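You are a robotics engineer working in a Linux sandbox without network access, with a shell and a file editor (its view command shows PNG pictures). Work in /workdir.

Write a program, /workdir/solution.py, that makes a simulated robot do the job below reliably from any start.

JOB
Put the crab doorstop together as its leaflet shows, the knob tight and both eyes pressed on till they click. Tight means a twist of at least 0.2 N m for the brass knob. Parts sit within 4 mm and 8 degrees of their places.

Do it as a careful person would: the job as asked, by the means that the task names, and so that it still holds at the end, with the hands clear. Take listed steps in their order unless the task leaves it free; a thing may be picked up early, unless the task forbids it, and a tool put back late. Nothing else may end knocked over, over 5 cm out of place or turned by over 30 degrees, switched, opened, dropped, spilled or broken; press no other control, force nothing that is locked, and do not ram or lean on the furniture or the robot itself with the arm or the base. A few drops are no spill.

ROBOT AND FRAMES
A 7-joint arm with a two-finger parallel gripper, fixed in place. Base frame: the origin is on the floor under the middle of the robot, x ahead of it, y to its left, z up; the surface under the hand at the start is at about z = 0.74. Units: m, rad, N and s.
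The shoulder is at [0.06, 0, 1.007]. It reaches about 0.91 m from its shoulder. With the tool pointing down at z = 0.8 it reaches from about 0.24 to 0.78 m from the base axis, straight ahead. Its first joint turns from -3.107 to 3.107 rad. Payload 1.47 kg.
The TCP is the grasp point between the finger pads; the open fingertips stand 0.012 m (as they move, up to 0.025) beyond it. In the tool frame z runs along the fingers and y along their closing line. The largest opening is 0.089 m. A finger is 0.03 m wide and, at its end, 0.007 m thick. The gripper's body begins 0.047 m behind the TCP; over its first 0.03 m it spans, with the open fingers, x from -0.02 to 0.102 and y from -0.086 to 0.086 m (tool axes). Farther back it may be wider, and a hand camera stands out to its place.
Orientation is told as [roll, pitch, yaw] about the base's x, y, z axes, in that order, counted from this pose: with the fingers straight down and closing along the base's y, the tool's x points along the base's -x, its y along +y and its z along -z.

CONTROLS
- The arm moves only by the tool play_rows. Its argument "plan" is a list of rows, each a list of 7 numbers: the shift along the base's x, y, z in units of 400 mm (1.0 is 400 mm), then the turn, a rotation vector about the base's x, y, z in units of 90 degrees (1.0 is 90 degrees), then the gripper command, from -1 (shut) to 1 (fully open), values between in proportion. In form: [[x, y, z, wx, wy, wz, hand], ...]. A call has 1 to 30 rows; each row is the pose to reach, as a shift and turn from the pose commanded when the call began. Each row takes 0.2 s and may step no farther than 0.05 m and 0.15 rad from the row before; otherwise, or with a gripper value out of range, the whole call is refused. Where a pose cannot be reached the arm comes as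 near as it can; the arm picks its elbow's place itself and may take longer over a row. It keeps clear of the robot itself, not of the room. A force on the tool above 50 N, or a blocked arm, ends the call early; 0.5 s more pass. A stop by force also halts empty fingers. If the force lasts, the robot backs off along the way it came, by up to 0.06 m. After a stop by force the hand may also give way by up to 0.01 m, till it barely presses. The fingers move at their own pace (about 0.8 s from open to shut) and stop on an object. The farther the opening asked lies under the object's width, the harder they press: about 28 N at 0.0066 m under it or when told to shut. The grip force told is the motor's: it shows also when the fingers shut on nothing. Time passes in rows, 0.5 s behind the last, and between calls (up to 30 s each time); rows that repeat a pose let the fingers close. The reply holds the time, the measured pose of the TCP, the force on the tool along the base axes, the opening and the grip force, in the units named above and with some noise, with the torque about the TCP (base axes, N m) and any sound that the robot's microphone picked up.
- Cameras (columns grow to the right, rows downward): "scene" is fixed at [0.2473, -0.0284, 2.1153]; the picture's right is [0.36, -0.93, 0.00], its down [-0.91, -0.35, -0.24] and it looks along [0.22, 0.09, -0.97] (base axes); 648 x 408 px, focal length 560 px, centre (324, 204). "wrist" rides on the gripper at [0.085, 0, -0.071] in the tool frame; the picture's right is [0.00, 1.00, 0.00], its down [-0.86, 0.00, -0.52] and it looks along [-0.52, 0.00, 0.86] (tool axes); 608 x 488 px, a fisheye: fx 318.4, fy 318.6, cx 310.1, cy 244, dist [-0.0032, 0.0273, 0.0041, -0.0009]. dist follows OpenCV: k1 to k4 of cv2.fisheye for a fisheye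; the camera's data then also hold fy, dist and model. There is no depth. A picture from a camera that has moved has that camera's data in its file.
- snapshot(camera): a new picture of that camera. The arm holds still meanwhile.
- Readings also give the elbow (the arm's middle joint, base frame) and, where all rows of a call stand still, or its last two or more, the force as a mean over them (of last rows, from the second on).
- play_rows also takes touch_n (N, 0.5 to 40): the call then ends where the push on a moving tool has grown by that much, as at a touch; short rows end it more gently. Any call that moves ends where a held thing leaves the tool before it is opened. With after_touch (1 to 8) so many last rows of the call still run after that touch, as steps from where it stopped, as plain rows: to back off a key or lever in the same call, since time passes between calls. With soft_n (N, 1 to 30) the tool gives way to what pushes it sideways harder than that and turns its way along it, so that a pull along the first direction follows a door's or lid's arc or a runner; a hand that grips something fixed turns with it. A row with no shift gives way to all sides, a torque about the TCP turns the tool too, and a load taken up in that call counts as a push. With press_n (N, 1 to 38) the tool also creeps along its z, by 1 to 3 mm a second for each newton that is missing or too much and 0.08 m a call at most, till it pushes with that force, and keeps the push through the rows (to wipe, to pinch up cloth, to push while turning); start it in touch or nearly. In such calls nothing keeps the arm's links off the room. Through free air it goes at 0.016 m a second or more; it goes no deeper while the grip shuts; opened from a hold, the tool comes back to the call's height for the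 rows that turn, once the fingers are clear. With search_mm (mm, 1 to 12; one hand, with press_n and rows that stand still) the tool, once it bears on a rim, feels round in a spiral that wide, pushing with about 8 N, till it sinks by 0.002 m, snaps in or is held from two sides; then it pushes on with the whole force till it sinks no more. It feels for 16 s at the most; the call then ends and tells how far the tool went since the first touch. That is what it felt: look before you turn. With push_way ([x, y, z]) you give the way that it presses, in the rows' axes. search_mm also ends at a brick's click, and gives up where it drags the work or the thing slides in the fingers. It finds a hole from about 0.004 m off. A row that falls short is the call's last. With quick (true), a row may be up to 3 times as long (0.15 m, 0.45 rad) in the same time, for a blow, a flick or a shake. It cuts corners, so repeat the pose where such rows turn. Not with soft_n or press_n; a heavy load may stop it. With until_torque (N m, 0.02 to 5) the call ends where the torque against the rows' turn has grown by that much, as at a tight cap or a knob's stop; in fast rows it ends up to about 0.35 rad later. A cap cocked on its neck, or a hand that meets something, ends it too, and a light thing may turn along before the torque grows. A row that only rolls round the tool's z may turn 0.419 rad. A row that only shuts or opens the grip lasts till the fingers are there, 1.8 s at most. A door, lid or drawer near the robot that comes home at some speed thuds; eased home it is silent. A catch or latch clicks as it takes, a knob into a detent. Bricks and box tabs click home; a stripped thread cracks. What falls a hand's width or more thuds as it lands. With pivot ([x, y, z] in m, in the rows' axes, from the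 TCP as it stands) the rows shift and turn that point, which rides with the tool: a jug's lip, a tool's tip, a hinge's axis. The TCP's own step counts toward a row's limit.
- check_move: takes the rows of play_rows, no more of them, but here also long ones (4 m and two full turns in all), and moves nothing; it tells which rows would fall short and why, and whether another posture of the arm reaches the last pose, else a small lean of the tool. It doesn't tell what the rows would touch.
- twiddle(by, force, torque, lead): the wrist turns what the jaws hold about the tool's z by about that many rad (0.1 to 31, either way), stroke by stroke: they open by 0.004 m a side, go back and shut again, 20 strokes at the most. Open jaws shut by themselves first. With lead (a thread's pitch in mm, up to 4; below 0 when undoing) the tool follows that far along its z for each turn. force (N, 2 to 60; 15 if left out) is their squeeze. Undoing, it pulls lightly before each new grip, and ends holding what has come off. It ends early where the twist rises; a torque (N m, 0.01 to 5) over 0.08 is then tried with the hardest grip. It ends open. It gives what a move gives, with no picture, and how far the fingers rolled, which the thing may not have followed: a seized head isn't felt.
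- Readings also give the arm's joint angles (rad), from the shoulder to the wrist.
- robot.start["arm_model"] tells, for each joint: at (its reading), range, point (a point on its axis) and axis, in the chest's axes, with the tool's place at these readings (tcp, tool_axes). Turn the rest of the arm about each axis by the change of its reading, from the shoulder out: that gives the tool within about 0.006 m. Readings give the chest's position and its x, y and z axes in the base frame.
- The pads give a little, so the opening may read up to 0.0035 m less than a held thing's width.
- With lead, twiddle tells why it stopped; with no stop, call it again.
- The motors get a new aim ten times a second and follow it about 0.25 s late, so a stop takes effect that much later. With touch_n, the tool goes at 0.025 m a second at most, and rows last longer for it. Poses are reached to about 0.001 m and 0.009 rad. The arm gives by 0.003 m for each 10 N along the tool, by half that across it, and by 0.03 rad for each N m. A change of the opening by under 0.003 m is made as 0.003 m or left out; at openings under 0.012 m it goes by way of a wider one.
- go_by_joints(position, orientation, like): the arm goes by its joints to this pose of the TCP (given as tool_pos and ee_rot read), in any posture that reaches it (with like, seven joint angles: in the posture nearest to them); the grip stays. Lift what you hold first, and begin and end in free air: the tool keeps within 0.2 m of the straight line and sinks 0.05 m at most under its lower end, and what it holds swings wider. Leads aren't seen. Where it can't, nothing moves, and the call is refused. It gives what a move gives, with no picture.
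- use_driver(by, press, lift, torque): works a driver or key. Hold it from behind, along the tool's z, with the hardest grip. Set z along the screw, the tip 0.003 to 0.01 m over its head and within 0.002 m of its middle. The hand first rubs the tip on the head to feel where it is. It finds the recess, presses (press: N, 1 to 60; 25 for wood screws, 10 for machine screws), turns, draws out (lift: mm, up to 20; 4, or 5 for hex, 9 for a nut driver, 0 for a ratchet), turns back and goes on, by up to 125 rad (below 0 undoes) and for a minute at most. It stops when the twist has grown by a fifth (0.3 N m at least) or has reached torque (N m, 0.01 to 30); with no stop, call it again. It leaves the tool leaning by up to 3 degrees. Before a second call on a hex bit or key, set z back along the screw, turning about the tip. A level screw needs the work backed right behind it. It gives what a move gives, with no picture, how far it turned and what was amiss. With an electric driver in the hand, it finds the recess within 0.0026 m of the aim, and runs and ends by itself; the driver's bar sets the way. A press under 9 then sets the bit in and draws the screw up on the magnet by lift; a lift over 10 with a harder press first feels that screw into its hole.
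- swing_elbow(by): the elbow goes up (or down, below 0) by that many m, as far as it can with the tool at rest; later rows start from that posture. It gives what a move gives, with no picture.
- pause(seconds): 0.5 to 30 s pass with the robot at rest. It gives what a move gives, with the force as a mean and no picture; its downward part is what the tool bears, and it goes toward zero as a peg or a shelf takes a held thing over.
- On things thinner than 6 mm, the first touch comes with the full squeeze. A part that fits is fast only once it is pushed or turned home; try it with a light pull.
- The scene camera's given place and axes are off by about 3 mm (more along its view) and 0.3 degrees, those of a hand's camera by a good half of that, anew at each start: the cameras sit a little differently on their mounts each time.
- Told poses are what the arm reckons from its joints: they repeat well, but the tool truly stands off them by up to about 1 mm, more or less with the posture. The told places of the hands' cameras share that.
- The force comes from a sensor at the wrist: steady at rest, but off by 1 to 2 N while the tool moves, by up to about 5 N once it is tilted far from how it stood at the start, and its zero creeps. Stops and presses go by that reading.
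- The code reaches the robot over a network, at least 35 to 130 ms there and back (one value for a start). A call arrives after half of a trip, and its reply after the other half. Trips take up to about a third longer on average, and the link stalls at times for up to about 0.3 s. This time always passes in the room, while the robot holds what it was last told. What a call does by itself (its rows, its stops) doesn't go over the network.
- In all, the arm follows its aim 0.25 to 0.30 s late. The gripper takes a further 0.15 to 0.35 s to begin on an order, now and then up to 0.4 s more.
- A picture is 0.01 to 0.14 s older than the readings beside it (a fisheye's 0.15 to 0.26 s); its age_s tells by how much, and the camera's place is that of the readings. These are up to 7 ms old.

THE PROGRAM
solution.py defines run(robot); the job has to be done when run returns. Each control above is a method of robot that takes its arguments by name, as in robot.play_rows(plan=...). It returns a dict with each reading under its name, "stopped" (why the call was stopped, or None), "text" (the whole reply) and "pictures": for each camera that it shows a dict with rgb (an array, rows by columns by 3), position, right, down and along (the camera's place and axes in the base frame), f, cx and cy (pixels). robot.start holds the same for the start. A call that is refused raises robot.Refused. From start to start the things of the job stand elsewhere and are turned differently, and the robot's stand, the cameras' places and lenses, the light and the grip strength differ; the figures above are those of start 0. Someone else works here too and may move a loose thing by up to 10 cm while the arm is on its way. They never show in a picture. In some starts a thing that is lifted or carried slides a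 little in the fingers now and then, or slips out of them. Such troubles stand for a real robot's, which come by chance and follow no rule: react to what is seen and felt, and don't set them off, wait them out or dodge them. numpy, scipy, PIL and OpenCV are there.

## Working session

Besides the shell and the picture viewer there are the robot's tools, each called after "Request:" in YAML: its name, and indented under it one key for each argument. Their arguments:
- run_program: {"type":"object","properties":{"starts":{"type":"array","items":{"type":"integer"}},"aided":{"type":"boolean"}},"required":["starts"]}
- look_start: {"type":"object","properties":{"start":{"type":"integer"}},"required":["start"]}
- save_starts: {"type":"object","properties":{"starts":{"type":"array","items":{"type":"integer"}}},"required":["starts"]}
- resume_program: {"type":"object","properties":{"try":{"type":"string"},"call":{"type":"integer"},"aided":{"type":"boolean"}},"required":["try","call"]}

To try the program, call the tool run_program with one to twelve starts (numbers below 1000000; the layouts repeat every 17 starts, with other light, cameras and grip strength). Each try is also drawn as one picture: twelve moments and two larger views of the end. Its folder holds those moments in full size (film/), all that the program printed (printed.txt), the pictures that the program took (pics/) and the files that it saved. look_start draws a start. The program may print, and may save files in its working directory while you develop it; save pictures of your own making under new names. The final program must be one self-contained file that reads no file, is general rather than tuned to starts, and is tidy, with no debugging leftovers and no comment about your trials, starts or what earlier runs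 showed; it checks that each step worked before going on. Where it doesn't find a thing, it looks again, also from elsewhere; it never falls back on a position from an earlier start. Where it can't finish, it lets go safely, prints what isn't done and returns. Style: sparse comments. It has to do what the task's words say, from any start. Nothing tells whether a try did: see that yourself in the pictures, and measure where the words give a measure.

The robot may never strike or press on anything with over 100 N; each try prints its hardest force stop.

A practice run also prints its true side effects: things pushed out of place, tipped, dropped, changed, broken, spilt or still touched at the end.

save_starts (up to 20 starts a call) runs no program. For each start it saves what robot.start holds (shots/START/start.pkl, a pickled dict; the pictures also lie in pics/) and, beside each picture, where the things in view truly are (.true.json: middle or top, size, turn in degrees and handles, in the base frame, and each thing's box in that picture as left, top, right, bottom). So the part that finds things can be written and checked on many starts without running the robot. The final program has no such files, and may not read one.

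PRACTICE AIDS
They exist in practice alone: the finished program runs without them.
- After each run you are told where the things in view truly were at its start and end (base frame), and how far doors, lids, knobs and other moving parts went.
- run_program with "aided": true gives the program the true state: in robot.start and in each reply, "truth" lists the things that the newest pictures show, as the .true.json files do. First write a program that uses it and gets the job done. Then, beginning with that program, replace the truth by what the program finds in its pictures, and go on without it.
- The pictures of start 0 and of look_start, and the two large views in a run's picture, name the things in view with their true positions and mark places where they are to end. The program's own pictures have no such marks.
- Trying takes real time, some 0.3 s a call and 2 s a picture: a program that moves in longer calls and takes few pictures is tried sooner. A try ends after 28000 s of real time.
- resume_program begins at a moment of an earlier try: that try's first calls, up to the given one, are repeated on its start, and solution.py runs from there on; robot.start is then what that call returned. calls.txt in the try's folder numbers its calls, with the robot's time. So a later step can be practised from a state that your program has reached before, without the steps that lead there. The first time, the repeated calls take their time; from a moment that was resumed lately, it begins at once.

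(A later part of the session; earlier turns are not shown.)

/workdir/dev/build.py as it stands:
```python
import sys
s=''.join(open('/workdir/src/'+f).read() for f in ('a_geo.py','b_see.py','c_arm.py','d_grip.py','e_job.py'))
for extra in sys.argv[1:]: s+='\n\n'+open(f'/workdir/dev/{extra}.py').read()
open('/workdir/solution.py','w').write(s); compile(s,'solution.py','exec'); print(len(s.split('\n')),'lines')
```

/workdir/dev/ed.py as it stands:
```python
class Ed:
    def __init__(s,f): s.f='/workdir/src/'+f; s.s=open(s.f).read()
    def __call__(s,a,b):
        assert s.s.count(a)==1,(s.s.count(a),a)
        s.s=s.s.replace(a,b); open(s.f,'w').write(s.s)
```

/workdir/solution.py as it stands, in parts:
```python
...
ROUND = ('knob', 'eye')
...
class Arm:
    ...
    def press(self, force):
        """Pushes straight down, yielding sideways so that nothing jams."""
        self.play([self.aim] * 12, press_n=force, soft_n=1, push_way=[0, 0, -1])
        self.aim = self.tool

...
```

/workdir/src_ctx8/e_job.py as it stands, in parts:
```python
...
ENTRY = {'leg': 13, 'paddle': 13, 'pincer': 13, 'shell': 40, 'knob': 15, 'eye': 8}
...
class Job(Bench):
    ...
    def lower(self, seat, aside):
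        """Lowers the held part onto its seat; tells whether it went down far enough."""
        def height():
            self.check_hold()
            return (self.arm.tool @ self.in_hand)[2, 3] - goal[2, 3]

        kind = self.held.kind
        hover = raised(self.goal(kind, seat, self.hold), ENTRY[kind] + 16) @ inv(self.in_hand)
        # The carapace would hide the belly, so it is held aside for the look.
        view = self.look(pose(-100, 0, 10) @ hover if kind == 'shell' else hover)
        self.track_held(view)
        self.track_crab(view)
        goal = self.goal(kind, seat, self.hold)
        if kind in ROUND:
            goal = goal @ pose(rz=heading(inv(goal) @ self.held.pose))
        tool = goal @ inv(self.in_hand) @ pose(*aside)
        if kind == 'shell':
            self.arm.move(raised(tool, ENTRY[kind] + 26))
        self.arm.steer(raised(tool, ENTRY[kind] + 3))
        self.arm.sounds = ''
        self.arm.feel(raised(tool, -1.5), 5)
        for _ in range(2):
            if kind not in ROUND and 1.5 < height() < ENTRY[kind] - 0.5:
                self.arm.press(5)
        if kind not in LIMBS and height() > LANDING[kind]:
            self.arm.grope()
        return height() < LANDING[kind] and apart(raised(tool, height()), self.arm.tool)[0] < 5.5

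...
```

```bash
cd /workdir/dev; cat > e10.py <<'E'
exec(open('ed.py').read())
rep=Ed('e_job.py')
rep("""        for _ in range(2):
            if kind not in ROUND and 1.5 < height() < ENTRY[kind] - 0.5:
                self.arm.press(5)
""","""        for force in (5, 8, 12):
            if kind not in ROUND and 1.5 < height() < ENTRY[kind] - 0.5:
                self.arm.press(force)
""")
E
python e10.py; cd ..; cp -r src/. src_ctx8/; python dev/build.py; grep -nE "pickle|trace|truth|\bopen\(|say\(" solution.py; awk 'length>120' solution.py | wc -l; grep -nE "^\s*#" solution.py | grep -v -- "-----" | cut -c1-150; md5sum solution.py
```

```text
1834 lines
0
209:# Thickness, then the side view in convex pieces, from the middle of the hub's underside.
229:# How a part can rest on the table, the upright pose first.
321:# log(red / green) and log(blue / green), less those of the table's wood
672:    # Colour says little of how a round part is turned, so all turns of it are kept.
725:# The table goes on to the left with other people's work, so the hand stays high there.
1006:# Where a limb can be pinched: across its faces (x, z), and across its edges (x, z, slope, width).
1015:# How far the fingertips go past a site, and how far it is off the pads' middle.
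1108:# How far above its seat a part first meets its peg, stud or pin, and how high it may come to rest on it.
1113:# How widely a pose is sought: x, y, z and the three turns.
1376:        # A picture that cannot be evaluated is a setback like any other.
1528:        # A limb that is left leaning falls on its side.
1684:        # The carapace would hide the belly, so it is held aside for the look.
1805:                # All is looked over before the carapace hides the hubs, and at the end.
efce6b13165a03773daa8b6fea647fe6  solution.py
```

Request:
run_program:
  starts: [300,301,302,303,304,305,306,307,308,309,310,311]

```text
start 300: the program ran to its end; ended at 786 s after 426 calls; force stops 0; side effects: none; picture: runs/038_start300/film.png
truly, at the start (base frame, m): walking leg middle [0.473, 0.267, 0.775], turned -155.0 degrees; swimming paddle middle [0.489, 0.236, 0.769], turned -155.0 degrees; walking leg middle [0.503, 0.204, 0.775], turned -155.0 degrees; pincer middle [0.509, 0.168, 0.778], turned -155.0 degrees; walking leg middle [0.532, 0.14, 0.775], turned -155.0 degrees; walking leg middle [0.538, -0.066, 0.775], turned 158.0 degrees; pincer middle [0.516, -0.095, 0.778], turned 158.0 degrees; walking leg middle [0.512, -0.131, 0.775], turned 158.0 degrees; walking leg middle [0.498, -0.163, 0.775], turned 158.0 degrees; swimming paddle middle [0.486, -0.196, 0.769], turned 158.0 degrees; carapace middle [0.764, 0.343, 0.752], turned -89.0 degrees; brass knob middle [0.696, -0.085, 0.751], turned -102.0 degrees; crab eye middle [0.655, -0.292, 0.752], turned -85.0 degrees; crab eye middle [0.708, -0.183, 0.752], turned -80.0 degrees; peg board middle [0.502, -0.127, 0.755], turned -112.0 degrees; peg board middle [0.493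, 0.199, 0.755], turned -65.0 degrees
truly, at the end (base frame, m): walking leg middle [0.747, 0.124, 0.769], turned 64.0 degrees; swimming paddle middle [0.777, 0.085, 0.763], turned 31.0 degrees; walking leg middle [0.706, 0.138, 0.769], turned 89.0 degrees; pincer middle [0.622, 0.087, 0.772], turned 153.0 degrees; walking leg middle [0.664, 0.126, 0.769], turned 116.0 degrees; walking leg middle [0.668, -0.062, 0.769], turned -114.0 degrees; pincer middle [0.625, -0.026, 0.772], turned -150.0 degrees; walking leg middle [0.75, -0.058, 0.769], turned -61.0 degrees; walking leg middle [0.71, -0.073, 0.769], turned -87.0 degrees; swimming paddle middle [0.779, -0.017, 0.763], turned -29.0 degrees; carapace middle [0.706, 0.033, 0.782], turned -89.0 degrees; brass knob middle [0.705, 0.032, 0.806], turned -125.0 degrees; crab eye middle [0.663, 0.049, 0.796], turned -84.0 degrees; crab eye middle [0.664, 0.015, 0.796], turned -79.0 degrees; peg board middle [0.493, 0.199, 0.755], turned -65.0 degrees; green pane middle [0.575, 0.49, 0.795], turned 0.0 degrees
The crab doorstop is together.

start 301: the program ran to its end; ended at 730 s after 390 calls; force stops 0; side effects: none; picture: runs/038_start301/film.png
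truly, at the start (base frame, m): walking leg middle [0.487, 0.319, 0.775], turned 176.0 degrees; swimming paddle middle [0.486, 0.284, 0.769], turned 176.0 degrees; walking leg middle [0.482, 0.249, 0.775], turned 176.0 degrees; pincer middle [0.47, 0.215, 0.778], turned 176.0 degrees; walking leg middle [0.477, 0.179, 0.775], turned 176.0 degrees; walking leg middle [0.618, -0.151, 0.775], turned -175.0 degrees; pincer middle [0.611, -0.187, 0.778], turned -175.0 degrees; walking leg middle [0.623, -0.221, 0.775], turned -175.0 degrees; walking leg middle [0.626, -0.256, 0.775], turned -175.0 degrees; swimming paddle middle [0.631, -0.29, 0.769], turned -175.0 degrees; carapace middle [0.639, 0.28, 0.752], turned -92.0 degrees; brass knob middle [0.725, -0.199, 0.751], turned -86.0 degrees; crab eye middle [0.762, -0.27, 0.752], turned -67.0 degrees; crab eye middle [0.72, -0.308, 0.752], turned -60.0 degrees; peg board middle [0.613, -0.222, 0.755], turned -85.0 degrees; crab belly middle [0.72, 0.04, 0.775], turned -90.0 degrees
truly, at the end (base frame, m): walking leg middle [0.763, 0.131, 0.769], turned 62.0 degrees; swimming paddle middle [0.792, 0.091, 0.763], turned 30.0 degrees; walking leg middle [0.722, 0.145, 0.769], turned 88.0 degrees; pincer middle [0.638, 0.096, 0.772], turned 152.0 degrees; walking leg middle [0.681, 0.134, 0.769], turned 114.0 degrees; walking leg middle [0.681, -0.054, 0.769], turned -115.0 degrees; pincer middle [0.638, -0.017, 0.772], turned -152.0 degrees; walking leg middle [0.722, -0.066, 0.769], turned -88.0 degrees; walking leg middle [0.763, -0.051, 0.769], turned -62.0 degrees; swimming paddle middle [0.792, -0.012, 0.763], turned -31.0 degrees; carapace middle [0.721, 0.039, 0.782], turned -90.0 degrees; brass knob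 middle [0.72, 0.04, 0.806], turned -105.0 degrees; crab eye middle [0.678, 0.056, 0.796], turned -67.0 degrees; crab eye middle [0.678, 0.022, 0.796], turned -62.0 degrees; peg board middle [0.471, 0.25, 0.755], turned -94.0 degrees; green pane middle [0.575, 0.49, 0.795], turned 0.0 degrees
The crab doorstop is together.

start 302: the program ran to its end; ended at 1368 s after 855 calls; force stops 0; side effects: none; picture: runs/038_start302/film.png
truly, at the start (base frame, m): walking leg middle [0.514, 0.397, 0.775], turned -159.0 degrees; swimming paddle middle [0.528, 0.365, 0.769], turned -159.0 degrees; walking leg middle [0.539, 0.332, 0.775], turned -159.0 degrees; pincer middle [0.543, 0.296, 0.778], turned -159.0 degrees; walking leg middle [0.564, 0.267, 0.775], turned -159.0 degrees; walking leg middle [0.538, -0.106, 0.775], turned 161.0 degrees; pincer middle [0.517, -0.136, 0.778], turned 161.0 degrees; walking leg middle [0.515, -0.172, 0.775], turned 161.0 degrees; walking leg middle [0.503, -0.205, 0.775], turned 161.0 degrees; swimming paddle middle [0.493, -0.239, 0.769], turned 161.0 degrees; carapace middle [0.723, 0.29, 0.752], turned -95.0 degrees; brass knob middle [0.644, -0.141, 0.751], turned -55.0 degrees; crab eye middle [0.807, -0.242, 0.752], turned -90.0 degrees; crab eye middle [0.793, -0.302, 0.752], turned -127.0 degrees; peg board middle [0.53, 0.328, 0.755], turned -69.0 degrees; green pane middle [0.575, 0.49, 0.795], turned 0.0 degrees
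truly, at the end (base frame, m): walking leg middle [0.752, 0.125, 0.769], turned 63.0 degrees; swimming paddle middle [0.781, 0.086, 0.763], turned 31.0 degrees; walking leg middle [0.711, 0.139, 0.769], turned 89.0 degrees; pincer middle [0.627, 0.089, 0.772], turned 153.0 degrees; walking leg middle [0.67, 0.127, 0.769], turned 116.0 degrees; walking leg middle [0.672, -0.061, 0.769], turned -114.0 degrees; pincer middle [0.629, -0.024, 0.772], turned -151.0 degrees; walking leg middle [0.714, -0.072, 0.769], turned -87.0 degrees; walking leg middle [0.754, -0.057, 0.769], turned -61.0 degrees; swimming paddle middle [0.782, -0.017, 0.763], turned -30.0 degrees; carapace middle [0.711, 0.034, 0.782], turned -89.0 degrees; brass knob middle [0.71, 0.034, 0.806], turned -82.0 degrees; crab eye middle [0.669, 0.016, 0.796], turned -88.0 degrees; crab eye middle [0.799, -0.064, 0.747], turned 36.0 degrees; peg board middle [0.505, -0.169, 0.755], turned -109.0 degrees; crab belly middle [0.71, 0.034, 0.775], turned -89.0 degrees
Stopped: the hand cannot get at the crab. Not done: eye.

start 303: the program ran to its end; ended at 814 s after 445 calls; force stops 0; side effects: none; picture: runs/038_start303/film.png
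truly, at the start (base frame, m): walking leg middle [0.559, 0.383, 0.775], turned -154.0 degrees; swimming paddle middle [0.576, 0.352, 0.769], turned -154.0 degrees; walking leg middle [0.59, 0.32, 0.775], turned -154.0 degrees; pincer middle [0.597, 0.284, 0.778], turned -154.0 degrees; walking leg middle [0.62, 0.257, 0.775], turned -154.0 degrees; walking leg middle [0.578, -0.133, 0.775], turned 174.0 degrees; pincer middle [0.565, -0.167, 0.778], turned 174.0 degrees; walking leg middle [0.571, -0.203, 0.775], turned 174.0 degrees; walking leg middle [0.567, -0.237, 0.775], turned 174.0 degrees; swimming paddle middle [0.565, -0.272, 0.769], turned 174.0 degrees; carapace middle [0.753, 0.294, 0.752], turned -88.0 degrees; brass knob middle [0.684, -0.111, 0.751], turned -98.0 degrees; crab eye middle [0.758, -0.216, 0.752], turned -67.0 degrees; crab eye middle [0.808, -0.228, 0.752], turned -124.0 degrees
truly, at the end (base frame, m): walking leg middle [0.763, 0.131, 0.769], turned 62.0 degrees; swimming paddle middle [0.792, 0.091, 0.763], turned 30.0 degrees; walking leg middle [0.722, 0.145, 0.769], turned 88.0 degrees; pincer middle [0.638, 0.096, 0.772], turned 152.0 degrees; walking leg middle [0.681, 0.134, 0.769], turned 115.0 degrees; walking leg middle [0.68, -0.054, 0.769], turned -116.0 degrees; pincer middle [0.638, -0.017, 0.772], turned -152.0 degrees; walking leg middle [0.722, -0.066, 0.769], turned -88.0 degrees; walking leg middle [0.763, -0.051, 0.769], turned -62.0 degrees; swimming paddle middle [0.792, -0.012, 0.763], turned -30.0 degrees; carapace middle [0.721, 0.039, 0.782], turned -90.0 degrees; brass knob middle [0.72, 0.04, 0.806], turned -122.0 degrees; crab eye middle [0.678, 0.023, 0.796], turned -74.0 degrees; crab eye middle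 [0.679, 0.057, 0.796], turned -147.0 degrees; peg board middle [0.58, 0.315, 0.755], turned -64.0 degrees; green pane middle [0.575, 0.49, 0.795], turned 0.0 degrees
The crab doorstop is together.

start 304: the program ran to its end; ended at 762 s after 391 calls; force stops 0; side effects: none; picture: runs/038_start304/film.png
truly, at the start (base frame, m): walking leg middle [0.608, 0.345, 0.775], turned 178.0 degrees; swimming paddle middle [0.609, 0.31, 0.769], turned 178.0 degrees; walking leg middle [0.606, 0.275, 0.775], turned 178.0 degrees; pincer middle [0.596, 0.24, 0.778], turned 178.0 degrees; walking leg middle [0.604, 0.205, 0.775], turned 178.0 degrees; walking leg middle [0.631, -0.152, 0.775], turned 149.0 degrees; pincer middle [0.605, -0.177, 0.778], turned 149.0 degrees; walking leg middle [0.595, -0.212, 0.775], turned 149.0 degrees; walking leg middle [0.578, -0.242, 0.775], turned 149.0 degrees; swimming paddle middle [0.561, -0.273, 0.769], turned 149.0 degrees; carapace middle [0.745, 0.317, 0.752], turned -86.0 degrees; brass knob middle [0.627, -0.056, 0.751], turned -63.0 degrees; crab eye middle [0.808, -0.231, 0.752], turned -75.0 degrees; crab eye middle [0.768, -0.297, 0.752], turned -60.0 degrees; green pane middle [0.575, 0.49, 0.795], turned 0.0 degrees; peg board middle [0.596, 0.275, 0.755], turned -92.0 degrees
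truly, at the end (base frame, m): walking leg middle [0.764, 0.131, 0.769], turned 62.0 degrees; swimming paddle middle [0.793, -0.011, 0.763], turned -30.0 degrees; walking leg middle [0.723, 0.146, 0.769], turned 88.0 degrees; pincer middle [0.638, 0.096, 0.772], turned 152.0 degrees; walking leg middle [0.681, 0.134, 0.769], turned 115.0 degrees; walking leg middle [0.681, -0.054, 0.769], turned -115.0 degrees; pincer middle [0.638, -0.017, 0.772], turned -152.0 degrees; walking leg middle [0.723, -0.066, 0.769], turned -88.0 degrees; walking leg middle [0.764, -0.051, 0.769], turned -62.0 degrees; swimming paddle middle [0.792, 0.091, 0.763], turned 30.0 degrees; carapace middle [0.721, 0.04, 0.782], turned -90.0 degrees; brass knob middle [0.72, 0.04, 0.806], turned -24.0 degrees; crab eye middle [0.679, 0.057, 0.796], turned -75.0 degrees; crab eye middle [0.679, 0.023, 0.796], turned -58.0 degrees; peg board middle [0.596, 0.275, 0.755], turned -92.0 degrees; green pane middle [0.575, 0.49, 0.795], turned 0.0 degrees
The crab doorstop is together.

start 305: the program ran to its end; ended at 730 s after 408 calls; force stops 0; side effects: none; picture: runs/038_start305/film.png
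truly, at the start (base frame, m): walking leg middle [0.493, 0.31, 0.775], turned -175.0 degrees; swimming paddle middle [0.498, 0.275, 0.769], turned -175.0 degrees; walking leg middle [0.499, 0.24, 0.775], turned -175.0 degrees; pincer middle [0.493, 0.205, 0.778], turned -175.0 degrees; walking leg middle [0.506, 0.171, 0.775], turned -175.0 degrees; walking leg middle [0.509, -0.146, 0.775], turned -169.0 degrees; pincer middle [0.506, -0.182, 0.778], turned -169.0 degrees; walking leg middle [0.522, -0.215, 0.775], turned -169.0 degrees; walking leg middle [0.529, -0.249, 0.775], turned -169.0 degrees; swimming paddle middle [0.537, -0.283, 0.769], turned -169.0 degrees; carapace middle [0.669, 0.326, 0.752], turned -76.0 degrees; brass knob middle [0.715, -0.177, 0.751], turned -99.0 degrees; crab eye middle [0.647, -0.268, 0.752], turned -101.0 degrees; crab eye middle [0.796, -0.198, 0.752], turned -75.0 degrees; peg board middle [0.489, 0.239, 0.755], turned -85.0 degrees; peg board middle [0.512, -0.217, 0.755], turned -79.0 degrees
truly, at the end (base frame, m): walking leg middle [0.744, 0.131, 0.769], turned 62.0 degrees; swimming paddle middle [0.773, 0.091, 0.763], turned 30.0 degrees; walking leg middle [0.704, 0.145, 0.769], turned 88.0 degrees; pincer middle [0.619, 0.096, 0.772], turned 152.0 degrees; walking leg middle [0.661, 0.133, 0.769], turned 116.0 degrees; walking leg middle [0.662, -0.054, 0.769], turned -115.0 degrees; pincer middle [0.62, -0.018, 0.772], turned -151.0 degrees; walking leg middle [0.704, -0.066, 0.769], turned -88.0 degrees; walking leg middle [0.745, -0.051, 0.769], turned -62.0 degrees; swimming paddle middle [0.774, -0.012, 0.763], turned -30.0 degrees; carapace middle [0.702, 0.039, 0.782], turned -90.0 degrees; brass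 knob middle [0.701, 0.04, 0.806], turned -124.0 degrees; crab eye middle [0.659, 0.022, 0.796], turned -102.0 degrees; crab eye middle [0.659, 0.056, 0.796], turned -74.0 degrees; peg board middle [0.489, 0.239, 0.755], turned -85.0 degrees; green pane middle [0.575, 0.49, 0.795], turned 0.0 degrees
The crab doorstop is together.

start 306: the program ran to its end; ended at 717 s after 407 calls; force stops 0; side effects: none; picture: runs/038_start306/film.png
truly, at the start (base frame, m): walking leg middle [0.556, 0.413, 0.775], turned -163.0 degrees; swimming paddle middle [0.568, 0.38, 0.769], turned -163.0 degrees; walking leg middle [0.577, 0.346, 0.775], turned -163.0 degrees; pincer middle [0.579, 0.31, 0.778], turned -163.0 degrees; walking leg middle [0.598, 0.28, 0.775], turned -163.0 degrees; walking leg middle [0.569, -0.147, 0.775], turned -155.0 degrees; pincer middle [0.575, -0.183, 0.778], turned -155.0 degrees; walking leg middle [0.598, -0.211, 0.775], turned -155.0 degrees; walking leg middle [0.613, -0.243, 0.775], turned -155.0 degrees; swimming paddle middle [0.629, -0.274, 0.769], turned -155.0 degrees; carapace middle [0.728, 0.293, 0.752], turned -89.0 degrees; brass knob middle [0.732, -0.177, 0.751], turned -108.0 degrees; crab eye middle [0.771, -0.275, 0.752], turned -86.0 degrees; crab eye middle [0.726, -0.298, 0.752], turned -117.0 degrees; green pane middle [0.575, 0.49, 0.795], turned 0.0 degrees; purple pane middle [0.575, 0.526, 0.795], turned 0.0 degrees
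truly, at the end (base frame, m): walking leg middle [0.747, 0.129, 0.769], turned 62.0 degrees; swimming paddle middle [0.777, 0.09, 0.763], turned 30.0 degrees; walking leg middle [0.707, 0.143, 0.769], turned 89.0 degrees; pincer middle [0.622, 0.094, 0.772], turned 152.0 degrees; walking leg middle [0.664, 0.131, 0.769], turned 116.0 degrees; walking leg middle [0.666, -0.057, 0.769], turned -115.0 degrees; pincer middle [0.623, -0.02, 0.772], turned -152.0 degrees; walking leg middle [0.708, -0.068, 0.769], turned -88.0 degrees; walking leg middle [0.749, -0.053, 0.769], turned -62.0 degrees; swimming paddle middle [0.777, -0.013, 0.763], turned -29.0 degrees; carapace middle [0.705, 0.037, 0.782], turned -90.0 degrees; brass knob middle [0.705, 0.038, 0.806], turned -132.0 degrees; crab eye middle [0.662, 0.054, 0.796], turned -83.0 degrees; crab eye middle [0.663, 0.02, 0.796], turned -115.0 degrees; peg board middle [0.567, 0.343, 0.755], turned -73.0 degrees; green pane middle [0.575, 0.49, 0.795], turned 0.0 degrees
The crab doorstop is together.

start 307: the program ran to its end; ended at 918 s after 482 calls; force stops 0; side effects: none; picture: runs/038_start307/film.png
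truly, at the start (base frame, m): walking leg middle [0.461, 0.309, 0.775], turned -151.0 degrees; swimming paddle middle [0.479, 0.279, 0.769], turned -151.0 degrees; walking leg middle [0.495, 0.248, 0.775], turned -151.0 degrees; pincer middle [0.504, 0.213, 0.778], turned -151.0 degrees; walking leg middle [0.529, 0.187, 0.775], turned -151.0 degrees; walking leg middle [0.541, -0.156, 0.775], turned 176.0 degrees; pincer middle [0.529, -0.19, 0.778], turned 176.0 degrees; walking leg middle [0.536, -0.226, 0.775], turned 176.0 degrees; walking leg middle [0.534, -0.26, 0.775], turned 176.0 degrees; swimming paddle middle [0.533, -0.295, 0.769], turned 176.0 degrees; carapace middle [0.744, 0.349, 0.752], turned -102.0 degrees; brass knob middle [0.777, -0.082, 0.751], turned -106.0 degrees; crab eye middle [0.806, -0.251, 0.752], turned -83.0 degrees; crab eye middle [0.7, -0.309, 0.752], turned -87.0 degrees; peg board middle [0.526, -0.225, 0.755], turned -94.0 degrees; crab belly middle [0.72, 0.04, 0.775], turned -90.0 degrees
truly, at the end (base frame, m): walking leg middle [0.737, 0.12, 0.769], turned 63.0 degrees; swimming paddle middle [0.766, 0.08, 0.763], turned 31.0 degrees; walking leg middle [0.696, 0.134, 0.769], turned 89.0 degrees; pincer middle [0.612, 0.085, 0.772], turned 152.0 degrees; walking leg middle [0.655, 0.122, 0.769], turned 115.0 degrees; walking leg middle [0.656, -0.066, 0.769], turned -114.0 degrees; pincer middle [0.612, -0.029, 0.772], turned -152.0 degrees; walking leg middle [0.698, -0.077, 0.769], turned -87.0 degrees; walking leg middle [0.739, -0.062, 0.769], turned -61.0 degrees; swimming paddle middle [0.767, -0.022, 0.763], turned -28.0 degrees; carapace middle [0.695, 0.029, 0.782], turned -90.0 degrees; brass knob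 middle [0.694, 0.028, 0.806], turned -130.0 degrees; crab eye middle [0.653, 0.046, 0.796], turned -83.0 degrees; crab eye middle [0.653, 0.012, 0.796], turned -68.0 degrees; peg board middle [0.486, 0.243, 0.755], turned -61.0 degrees; green pane middle [0.575, 0.49, 0.795], turned 0.0 degrees
The crab doorstop is together.

start 308: the program ran to its end; ended at 742 s after 418 calls; force stops 0; side effects: none; picture: runs/038_start308/film.png
truly, at the start (base frame, m): walking leg middle [0.614, 0.416, 0.775], turned 172.0 degrees; swimming paddle middle [0.611, 0.382, 0.769], turned 172.0 degrees; walking leg middle [0.605, 0.347, 0.775], turned 172.0 degrees; pincer middle [0.591, 0.314, 0.778], turned 172.0 degrees; walking leg middle [0.595, 0.278, 0.775], turned 172.0 degrees; walking leg middle [0.476, -0.032, 0.775], turned -173.0 degrees; pincer middle [0.471, -0.068, 0.778], turned -173.0 degrees; walking leg middle [0.484, -0.102, 0.775], turned -173.0 degrees; walking leg middle [0.488, -0.137, 0.775], turned -173.0 degrees; swimming paddle middle [0.494, -0.171, 0.769], turned -173.0 degrees; carapace middle [0.764, 0.33, 0.752], turned -92.0 degrees; brass knob middle [0.683, -0.228, 0.751], turned -78.0 degrees; crab eye middle [0.825, -0.282, 0.752], turned -118.0 degrees; crab eye middle [0.61, -0.272, 0.752], turned -55.0 degrees; peg board middle [0.474, -0.103, 0.755], turned -83.0 degrees; crab belly middle [0.72, 0.04, 0.775], turned -90.0 degrees
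truly, at the end (base frame, m): walking leg middle [0.763, 0.131, 0.769], turned 62.0 degrees; swimming paddle middle [0.792, 0.091, 0.763], turned 30.0 degrees; walking leg middle [0.723, 0.145, 0.769], turned 88.0 degrees; pincer middle [0.638, 0.097, 0.772], turned 152.0 degrees; walking leg middle [0.681, 0.134, 0.769], turned 115.0 degrees; walking leg middle [0.681, -0.054, 0.769], turned -115.0 degrees; pincer middle [0.638, -0.017, 0.772], turned -152.0 degrees; walking leg middle [0.763, -0.051, 0.769], turned -63.0 degrees; walking leg middle [0.722, -0.066, 0.769], turned -88.0 degrees; swimming paddle middle [0.792, -0.012, 0.763], turned -30.0 degrees; carapace middle [0.72, 0.039, 0.782], turned -90.0 degrees; brass knob middle [0.72, 0.04, 0.806], turned -97.0 degrees; crab eye middle [0.678, 0.056, 0.796], turned -117.0 degrees; crab eye middle [0.678, 0.022, 0.796], turned -52.0 degrees; peg board middle [0.594, 0.348, 0.755], turned -98.0 degrees; green pane middle [0.575, 0.49, 0.795], turned 0.0 degrees
The crab doorstop is together.

start 309: the program ran to its end; ended at 1091 s after 613 calls; force stops 0; side effects: none; picture: runs/038_start309/film.png
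truly, at the start (base frame, m): walking leg middle [0.524, 0.253, 0.775], turned -156.0 degrees; swimming paddle middle [0.539, 0.222, 0.769], turned -156.0 degrees; walking leg middle [0.552, 0.189, 0.775], turned -156.0 degrees; pincer middle [0.557, 0.153, 0.778], turned -156.0 degrees; walking leg middle [0.58, 0.125, 0.775], turned -156.0 degrees; walking leg middle [0.65, -0.119, 0.775], turned 158.0 degrees; pincer middle [0.628, -0.148, 0.778], turned 158.0 degrees; walking leg middle [0.624, -0.184, 0.775], turned 158.0 degrees; walking leg middle [0.61, -0.216, 0.775], turned 158.0 degrees; swimming paddle middle [0.598, -0.249, 0.769], turned 158.0 degrees; carapace middle [0.731, 0.314, 0.752], turned -91.0 degrees; brass knob middle [0.757, -0.197, 0.751], turned -88.0 degrees; crab eye middle [0.764, -0.143, 0.752], turned -121.0 degrees; crab eye middle [0.811, -0.274, 0.752], turned -75.0 degrees; peg board middle [0.614, -0.18, 0.755], turned -112.0 degrees
truly, at the end (base frame, m): walking leg middle [0.75, 0.132, 0.769], turned 62.0 degrees; swimming paddle middle [0.779, 0.091, 0.763], turned 30.0 degrees; walking leg middle [0.709, 0.146, 0.769], turned 88.0 degrees; pincer middle [0.624, 0.097, 0.772], turned 152.0 degrees; walking leg middle [0.668, 0.135, 0.769], turned 115.0 degrees; walking leg middle [0.666, -0.053, 0.769], turned -115.0 degrees; pincer middle [0.624, -0.016, 0.772], turned -152.0 degrees; walking leg middle [0.708, -0.065, 0.769], turned -89.0 degrees; walking leg middle [0.749, -0.051, 0.769], turned -63.0 degrees; swimming paddle middle [0.778, -0.011, 0.763], turned -30.0 degrees; carapace middle [0.707, 0.04, 0.782], turned -90.0 degrees; brass knob middle [0.706, 0.041, 0.806], turned -115.0 degrees; crab eye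 middle [0.665, 0.023, 0.796], turned -61.0 degrees; crab eye middle [0.665, 0.057, 0.796], turned -46.0 degrees; peg board middle [0.542, 0.185, 0.755], turned -66.0 degrees; green pane middle [0.575, 0.49, 0.795], turned 0.0 degrees
The crab doorstop is together.

start 310: the program ran to its end; ended at 728 s after 402 calls; force stops 0; side effects: none; picture: runs/038_start310/film.png
truly, at the start (base frame, m): walking leg middle [0.526, 0.24, 0.775], turned 154.0 degrees; swimming paddle middle [0.512, 0.208, 0.769], turned 154.0 degrees; walking leg middle [0.495, 0.177, 0.775], turned 154.0 degrees; pincer middle [0.471, 0.15, 0.778], turned 154.0 degrees; walking leg middle [0.464, 0.114, 0.775], turned 154.0 degrees; walking leg middle [0.488, -0.13, 0.775], turned -168.0 degrees; pincer middle [0.486, -0.166, 0.778], turned -168.0 degrees; walking leg middle [0.503, -0.198, 0.775], turned -168.0 degrees; walking leg middle [0.511, -0.233, 0.775], turned -168.0 degrees; swimming paddle middle [0.519, -0.266, 0.769], turned -168.0 degrees; carapace middle [0.671, 0.26, 0.752], turned -90.0 degrees; brass knob middle [0.652, -0.147, 0.751], turned -53.0 degrees; crab eye middle [0.798, -0.262, 0.752], turned -83.0 degrees; crab eye middle [0.711, -0.325, 0.752], turned -108.0 degrees; peg board middle [0.493, -0.201, 0.755], turned -78.0 degrees
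truly, at the end (base frame, m): walking leg middle [0.699, 0.134, 0.769], turned 85.0 degrees; swimming paddle middle [0.767, 0.082, 0.763], turned 32.0 degrees; walking leg middle [0.654, 0.122, 0.769], turned 117.0 degrees; pincer middle [0.612, 0.083, 0.772], turned 153.0 degrees; walking leg middle [0.738, 0.121, 0.769], turned 63.0 degrees; walking leg middle [0.658, -0.066, 0.769], turned -114.0 degrees; pincer middle [0.615, -0.03, 0.772], turned -150.0 degrees; walking leg middle [0.701, -0.077, 0.769], turned -86.0 degrees; walking leg middle [0.741, -0.061, 0.769], turned -61.0 degrees; swimming paddle middle [0.769, -0.02, 0.763], turned -28.0 degrees; carapace middle [0.697, 0.029, 0.782], turned -91.0 degrees; brass knob middle [0.696, 0.029, 0.806], turned -75.0 degrees; crab eye middle [0.655, 0.048, 0.796], turned -82.0 degrees; crab eye middle [0.654, 0.014, 0.796], turned -107.0 degrees; peg board middle [0.486, 0.182, 0.755], turned -116.0 degrees; green pane middle [0.575, 0.49, 0.795], turned 0.0 degrees
The crab doorstop is together.

start 311: the program ran to its end; ended at 1288 s after 657 calls; force stops 0; side effects: none; picture: runs/038_start311/film.png
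truly, at the start (base frame, m): walking leg middle [0.522, 0.289, 0.775], turned -151.0 degrees; swimming paddle middle [0.541, 0.259, 0.769], turned -151.0 degrees; walking leg middle [0.556, 0.228, 0.775], turned -151.0 degrees; pincer middle [0.565, 0.192, 0.778], turned -151.0 degrees; walking leg middle [0.591, 0.166, 0.775], turned -151.0 degrees; walking leg middle [0.605, -0.146, 0.775], turned 145.0 degrees; pincer middle [0.577, -0.17, 0.778], turned 145.0 degrees; walking leg middle [0.565, -0.204, 0.775], turned 145.0 degrees; walking leg middle [0.545, -0.232, 0.775], turned 145.0 degrees; swimming paddle middle [0.526, -0.262, 0.769], turned 145.0 degrees; carapace middle [0.741, 0.245, 0.752], turned -95.0 degrees; brass knob middle [0.795, -0.095, 0.751], turned -84.0 degrees; crab eye middle [0.699, -0.168, 0.752], turned -53.0 degrees; crab eye middle [0.713, -0.285, 0.752], turned -114.0 degrees; crab belly middle [0.72, 0.04, 0.775], turned -90.0 degrees; peg board middle [0.556, -0.198, 0.755], turned -125.0 degrees
truly, at the end (base frame, m): walking leg middle [0.763, 0.131, 0.769], turned 62.0 degrees; swimming paddle middle [0.792, -0.012, 0.763], turned -30.0 degrees; walking leg middle [0.722, 0.145, 0.769], turned 88.0 degrees; pincer middle [0.637, 0.096, 0.772], turned 152.0 degrees; walking leg middle [0.68, 0.133, 0.769], turned 115.0 degrees; walking leg middle [0.681, -0.055, 0.769], turned -115.0 degrees; pincer middle [0.638, -0.017, 0.772], turned -153.0 degrees; walking leg middle [0.723, -0.066, 0.769], turned -89.0 degrees; walking leg middle [0.763, -0.052, 0.769], turned -63.0 degrees; swimming paddle middle [0.792, 0.091, 0.763], turned 30.0 degrees; carapace middle [0.721, 0.039, 0.782], turned -89.0 degrees; brass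 knob middle [0.72, 0.039, 0.806], turned 51.0 degrees; crab eye middle [0.679, 0.022, 0.796], turned -46.0 degrees; crab eye middle [0.679, 0.056, 0.796], turned -112.0 degrees; peg board middle [0.547, 0.222, 0.755], turned -61.0 degrees; green pane middle [0.575, 0.49, 0.795], turned 0.0 degrees
The crab doorstop is together.
```

```bash
cd /workdir; cp solution.py dev/solution_038.py
python dev/build.py dev
```

```text
1927 lines
```

View /workdir/runs/038_start302/film.png

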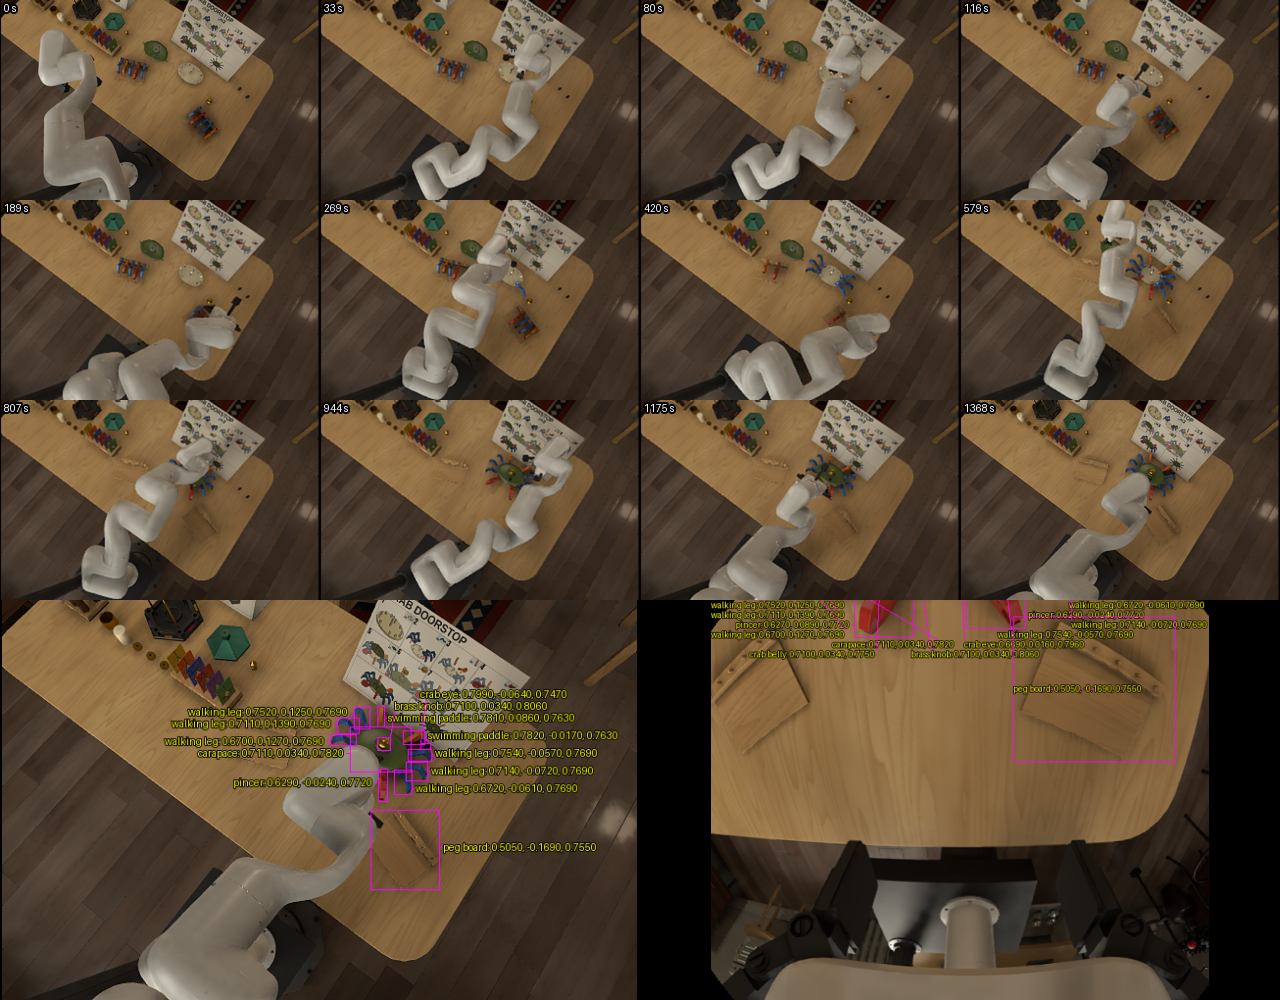

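Request:
run_program:
  starts: [302,309,311]
  aided: true

```text
start 302: the program ran to its end; ended at 754 s after 441 calls; force stops 0; side effects: none; picture: runs/039_start302/film.png
truly, at the start (base frame, m): walking leg middle [0.514, 0.397, 0.775], turned -159.0 degrees; swimming paddle middle [0.528, 0.365, 0.769], turned -159.0 degrees; walking leg middle [0.539, 0.332, 0.775], turned -159.0 degrees; pincer middle [0.543, 0.296, 0.778], turned -159.0 degrees; walking leg middle [0.564, 0.267, 0.775], turned -159.0 degrees; walking leg middle [0.538, -0.106, 0.775], turned 161.0 degrees; pincer middle [0.517, -0.136, 0.778], turned 161.0 degrees; walking leg middle [0.515, -0.172, 0.775], turned 161.0 degrees; walking leg middle [0.503, -0.205, 0.775], turned 161.0 degrees; swimming paddle middle [0.493, -0.239, 0.769], turned 161.0 degrees; carapace middle [0.723, 0.29, 0.752], turned -95.0 degrees; brass knob middle [0.644, -0.141, 0.751], turned -55.0 degrees; crab eye middle [0.807, -0.242, 0.752], turned -90.0 degrees; crab eye middle [0.793, -0.302, 0.752], turned -127.0 degrees; peg board middle [0.53, 0.328, 0.755], turned -69.0 degrees; green pane middle [0.575, 0.49, 0.795], turned 0.0 degrees
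truly, at the end (base frame, m): walking leg middle [0.751, 0.126, 0.769], turned 63.0 degrees; swimming paddle middle [0.781, 0.086, 0.763], turned 31.0 degrees; walking leg middle [0.71, 0.139, 0.769], turned 89.0 degrees; pincer middle [0.626, 0.089, 0.772], turned 153.0 degrees; walking leg middle [0.669, 0.127, 0.769], turned 116.0 degrees; walking leg middle [0.672, -0.061, 0.769], turned -114.0 degrees; pincer middle [0.629, -0.025, 0.772], turned -151.0 degrees; walking leg middle [0.714, -0.072, 0.769], turned -87.0 degrees; walking leg middle [0.754, -0.057, 0.769], turned -61.0 degrees; swimming paddle middle [0.782, -0.017, 0.763], turned -29.0 degrees; carapace middle [0.71, 0.034, 0.782], turned -89.0 degrees; brass knob middle [0.71, 0.034, 0.806], turned -81.0 degrees; crab eye middle [0.668, 0.016, 0.796], turned -89.0 degrees; crab eye middle [0.668, 0.05, 0.796], turned -127.0 degrees; peg board middle [0.53, 0.328, 0.755], turned -69.0 degrees; green pane middle [0.575, 0.49, 0.795], turned 0.0 degrees
The crab doorstop is together.

start 309: the program ran to its end; ended at 843 s after 453 calls; force stops 0; side effects: none; picture: runs/039_start309/film.png
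truly, at the start (base frame, m): walking leg middle [0.524, 0.253, 0.775], turned -156.0 degrees; swimming paddle middle [0.539, 0.222, 0.769], turned -156.0 degrees; walking leg middle [0.552, 0.189, 0.775], turned -156.0 degrees; pincer middle [0.557, 0.153, 0.778], turned -156.0 degrees; walking leg middle [0.58, 0.125, 0.775], turned -156.0 degrees; walking leg middle [0.65, -0.119, 0.775], turned 158.0 degrees; pincer middle [0.628, -0.148, 0.778], turned 158.0 degrees; walking leg middle [0.624, -0.184, 0.775], turned 158.0 degrees; walking leg middle [0.61, -0.216, 0.775], turned 158.0 degrees; swimming paddle middle [0.598, -0.249, 0.769], turned 158.0 degrees; carapace middle [0.731, 0.314, 0.752], turned -91.0 degrees; brass knob middle [0.757, -0.197, 0.751], turned -88.0 degrees; crab eye middle [0.764, -0.143, 0.752], turned -121.0 degrees; crab eye middle [0.811, -0.274, 0.752], turned -75.0 degrees; peg board middle [0.614, -0.18, 0.755], turned -112.0 degrees
truly, at the end (base frame, m): walking leg middle [0.747, 0.132, 0.769], turned 61.0 degrees; swimming paddle middle [0.774, -0.011, 0.763], turned -30.0 degrees; walking leg middle [0.706, 0.147, 0.769], turned 88.0 degrees; pincer middle [0.621, 0.098, 0.772], turned 153.0 degrees; walking leg middle [0.665, 0.136, 0.769], turned 114.0 degrees; walking leg middle [0.663, -0.052, 0.769], turned -115.0 degrees; pincer middle [0.62, -0.014, 0.772], turned -152.0 degrees; walking leg middle [0.704, -0.064, 0.769], turned -89.0 degrees; walking leg middle [0.745, -0.05, 0.769], turned -63.0 degrees; swimming paddle middle [0.776, 0.092, 0.763], turned 30.0 degrees; carapace middle [0.703, 0.041, 0.782], turned -91.0 degrees; brass knob middle [0.703, 0.042, 0.806], turned -105.0 degrees; crab eye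 middle [0.66, 0.025, 0.796], turned -61.0 degrees; crab eye middle [0.661, 0.059, 0.796], turned -44.0 degrees; peg board middle [0.542, 0.185, 0.755], turned -66.0 degrees; green pane middle [0.575, 0.49, 0.795], turned 0.0 degrees
The crab doorstop is together.

start 311: the program ran to its end; ended at 802 s after 473 calls; force stops 0; side effects: none; picture: runs/039_start311/film.png
truly, at the start (base frame, m): walking leg middle [0.522, 0.289, 0.775], turned -151.0 degrees; swimming paddle middle [0.541, 0.259, 0.769], turned -151.0 degrees; walking leg middle [0.556, 0.228, 0.775], turned -151.0 degrees; pincer middle [0.565, 0.192, 0.778], turned -151.0 degrees; walking leg middle [0.591, 0.166, 0.775], turned -151.0 degrees; walking leg middle [0.605, -0.146, 0.775], turned 145.0 degrees; pincer middle [0.577, -0.17, 0.778], turned 145.0 degrees; walking leg middle [0.565, -0.204, 0.775], turned 145.0 degrees; walking leg middle [0.545, -0.232, 0.775], turned 145.0 degrees; swimming paddle middle [0.526, -0.262, 0.769], turned 145.0 degrees; carapace middle [0.741, 0.245, 0.752], turned -95.0 degrees; brass knob middle [0.795, -0.095, 0.751], turned -84.0 degrees; crab eye middle [0.699, -0.168, 0.752], turned -53.0 degrees; crab eye middle [0.713, -0.285, 0.752], turned -114.0 degrees; crab belly middle [0.72, 0.04, 0.775], turned -90.0 degrees; peg board middle [0.556, -0.198, 0.755], turned -125.0 degrees
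truly, at the end (base frame, m): walking leg middle [0.763, 0.131, 0.769], turned 62.0 degrees; swimming paddle middle [0.792, -0.011, 0.763], turned -30.0 degrees; walking leg middle [0.722, 0.145, 0.769], turned 88.0 degrees; pincer middle [0.638, 0.096, 0.772], turned 152.0 degrees; walking leg middle [0.681, 0.134, 0.769], turned 115.0 degrees; walking leg middle [0.681, -0.054, 0.769], turned -115.0 degrees; pincer middle [0.637, -0.017, 0.772], turned -152.0 degrees; walking leg middle [0.722, -0.066, 0.769], turned -88.0 degrees; walking leg middle [0.763, -0.052, 0.769], turned -62.0 degrees; swimming paddle middle [0.792, 0.091, 0.763], turned 30.0 degrees; carapace middle [0.721, 0.04, 0.782], turned -90.0 degrees; brass knob middle [0.72, 0.04, 0.806], turned -99.0 degrees; crab eye middle [0.679, 0.022, 0.796], turned -53.0 degrees; crab eye middle [0.679, 0.056, 0.796], turned -114.0 degrees; peg board middle [0.547, 0.222, 0.755], turned -61.0 degrees; green pane middle [0.575, 0.49, 0.795], turned 0.0 degrees
The crab doorstop is together.
```

```bash
cd /workdir; head -5 runs/038_start302/calls.txt | cut -c1-200; ls runs/038_start302/pics | wc -l; ls runs/038_start302/pics | tail -4; for s in 302 309 311; do echo == $s; grep -vE "check_move|snapshot|pause" runs/038_start$s/calls.txt | grep -E "left|twiddle|search|heard|thud|go_by" | cut -c1-110 | head -40; done
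```

```text
1 3.3 s go_by_joints
2 4.3 s pause
3 5.3 s play_rows
4 5.4 s check_move
5 7.2 s play_rows
294
908_wrist.json
908_wrist.png
912_wrist.json
912_wrist.png
== 302
1 3.3 s go_by_joints
84 112.9 s go_by_joints
155 201.7 s go_by_joints
439 596.8 s go_by_joints
494 741.9 s twiddle
495 806.7 s twiddle
496 841.7 s twiddle
659 1063.5 s go_by_joints
703 1129.0 s go_by_joints
== 309
1 3.6 s go_by_joints
210 335.3 s go_by_joints
532 878.6 s twiddle
533 942.5 s twiddle
534 979.1 s twiddle
== 311
1 3.7 s go_by_joints
319 441.0 s go_by_joints
364 574.6 s twiddle
365 577.0 s twiddle
405 695.0 s twiddle
406 761.2 s twiddle
407 802.4 s twiddle
450 854.2 s go_by_joints
476 946.3 s twiddle
477 1009.5 s twiddle
478 1045.7 s twiddle
551 1147.0 s go_by_joints
```

```bash
cd /workdir && ls && ls dev src && md5sum dev/solution_038.py solution.py && wc -l src/*.py && ls runs | tail -30
```

```text
dev
pics
runs
shots
solution.py
src
src_ctx2
src_ctx3
src_ctx5
src_ctx6
src_ctx7
src_ctx8
start0
v
dev:
base0.py
belly.pkl
belly4.pkl
build.py
cal.pkl
car.pkl
cc7.pkl
col.py
dev.py
dry.py
e1.py
e10.py
e2.py
e211.pkl
e3.py
e4.py
e5.py
e6.py
e7.py
e8.py
e9.py
ed.py
eyes.pkl
f_b2.py
f_belly.py
f_car.py
f_car0.py
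f_fing.py
f_hub.py
f_leaf.py
f_limb.py
fit0.py
g.py
geo.py
giveup.py
inj.py
inj2.py
lay.py
lib.py
mont.py
prep.py
res.py
s.sh
solution_038.py
state.py
t1.py
t10.py
t11.py
t12.py
t13.py
t14.py
t15.py
t16.py
t17.py
t18.py
t19.py
t2.py
t20.py
t21.py
t3.py
t30.py
t31.py
t32.py
t33.py
t34.py
t35.py
t36.py
t37.py
t38.py
t39.py
t4.py
t40.py
t41.py
t42.py
t43.py
t44.py
t45.py
t46.py
t47.py
t48.py
t49.py
t5.py
t50.py
t51.py
t52.py
t53.py
t54.py
t55.py
t56.py
t57.py
t58.py
t59.py
t6.py
t60.py
t61.py
t62.py
t63.py
t64.py
t7.py
t8.py
t9.py
truthjob.py
x.py

src:
a_geo.py
b_see.py
c_arm.py
d_grip.py
e_job.py
efce6b13165a03773daa8b6fea647fe6  dev/solution_038.py
5c25ec15aace04cafa7ae8617325d995  solution.py
  316 src/a_geo.py
  507 src/b_see.py
  178 src/c_arm.py
   98 src/d_grip.py
  734 src/e_job.py
 1833 total
035_start410
035_start411
036_start410
037_start412
037_start413
037_start414
037_start415
037_start416
037_start417
037_start418
037_start419
037_start420
037_start421
037_start422
037_start423
038_start300
038_start301
038_start302
038_start303
038_start304
038_start305
038_start306
038_start307
038_start308
038_start309
038_start310
038_start311
039_start302
039_start309
039_start311
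```

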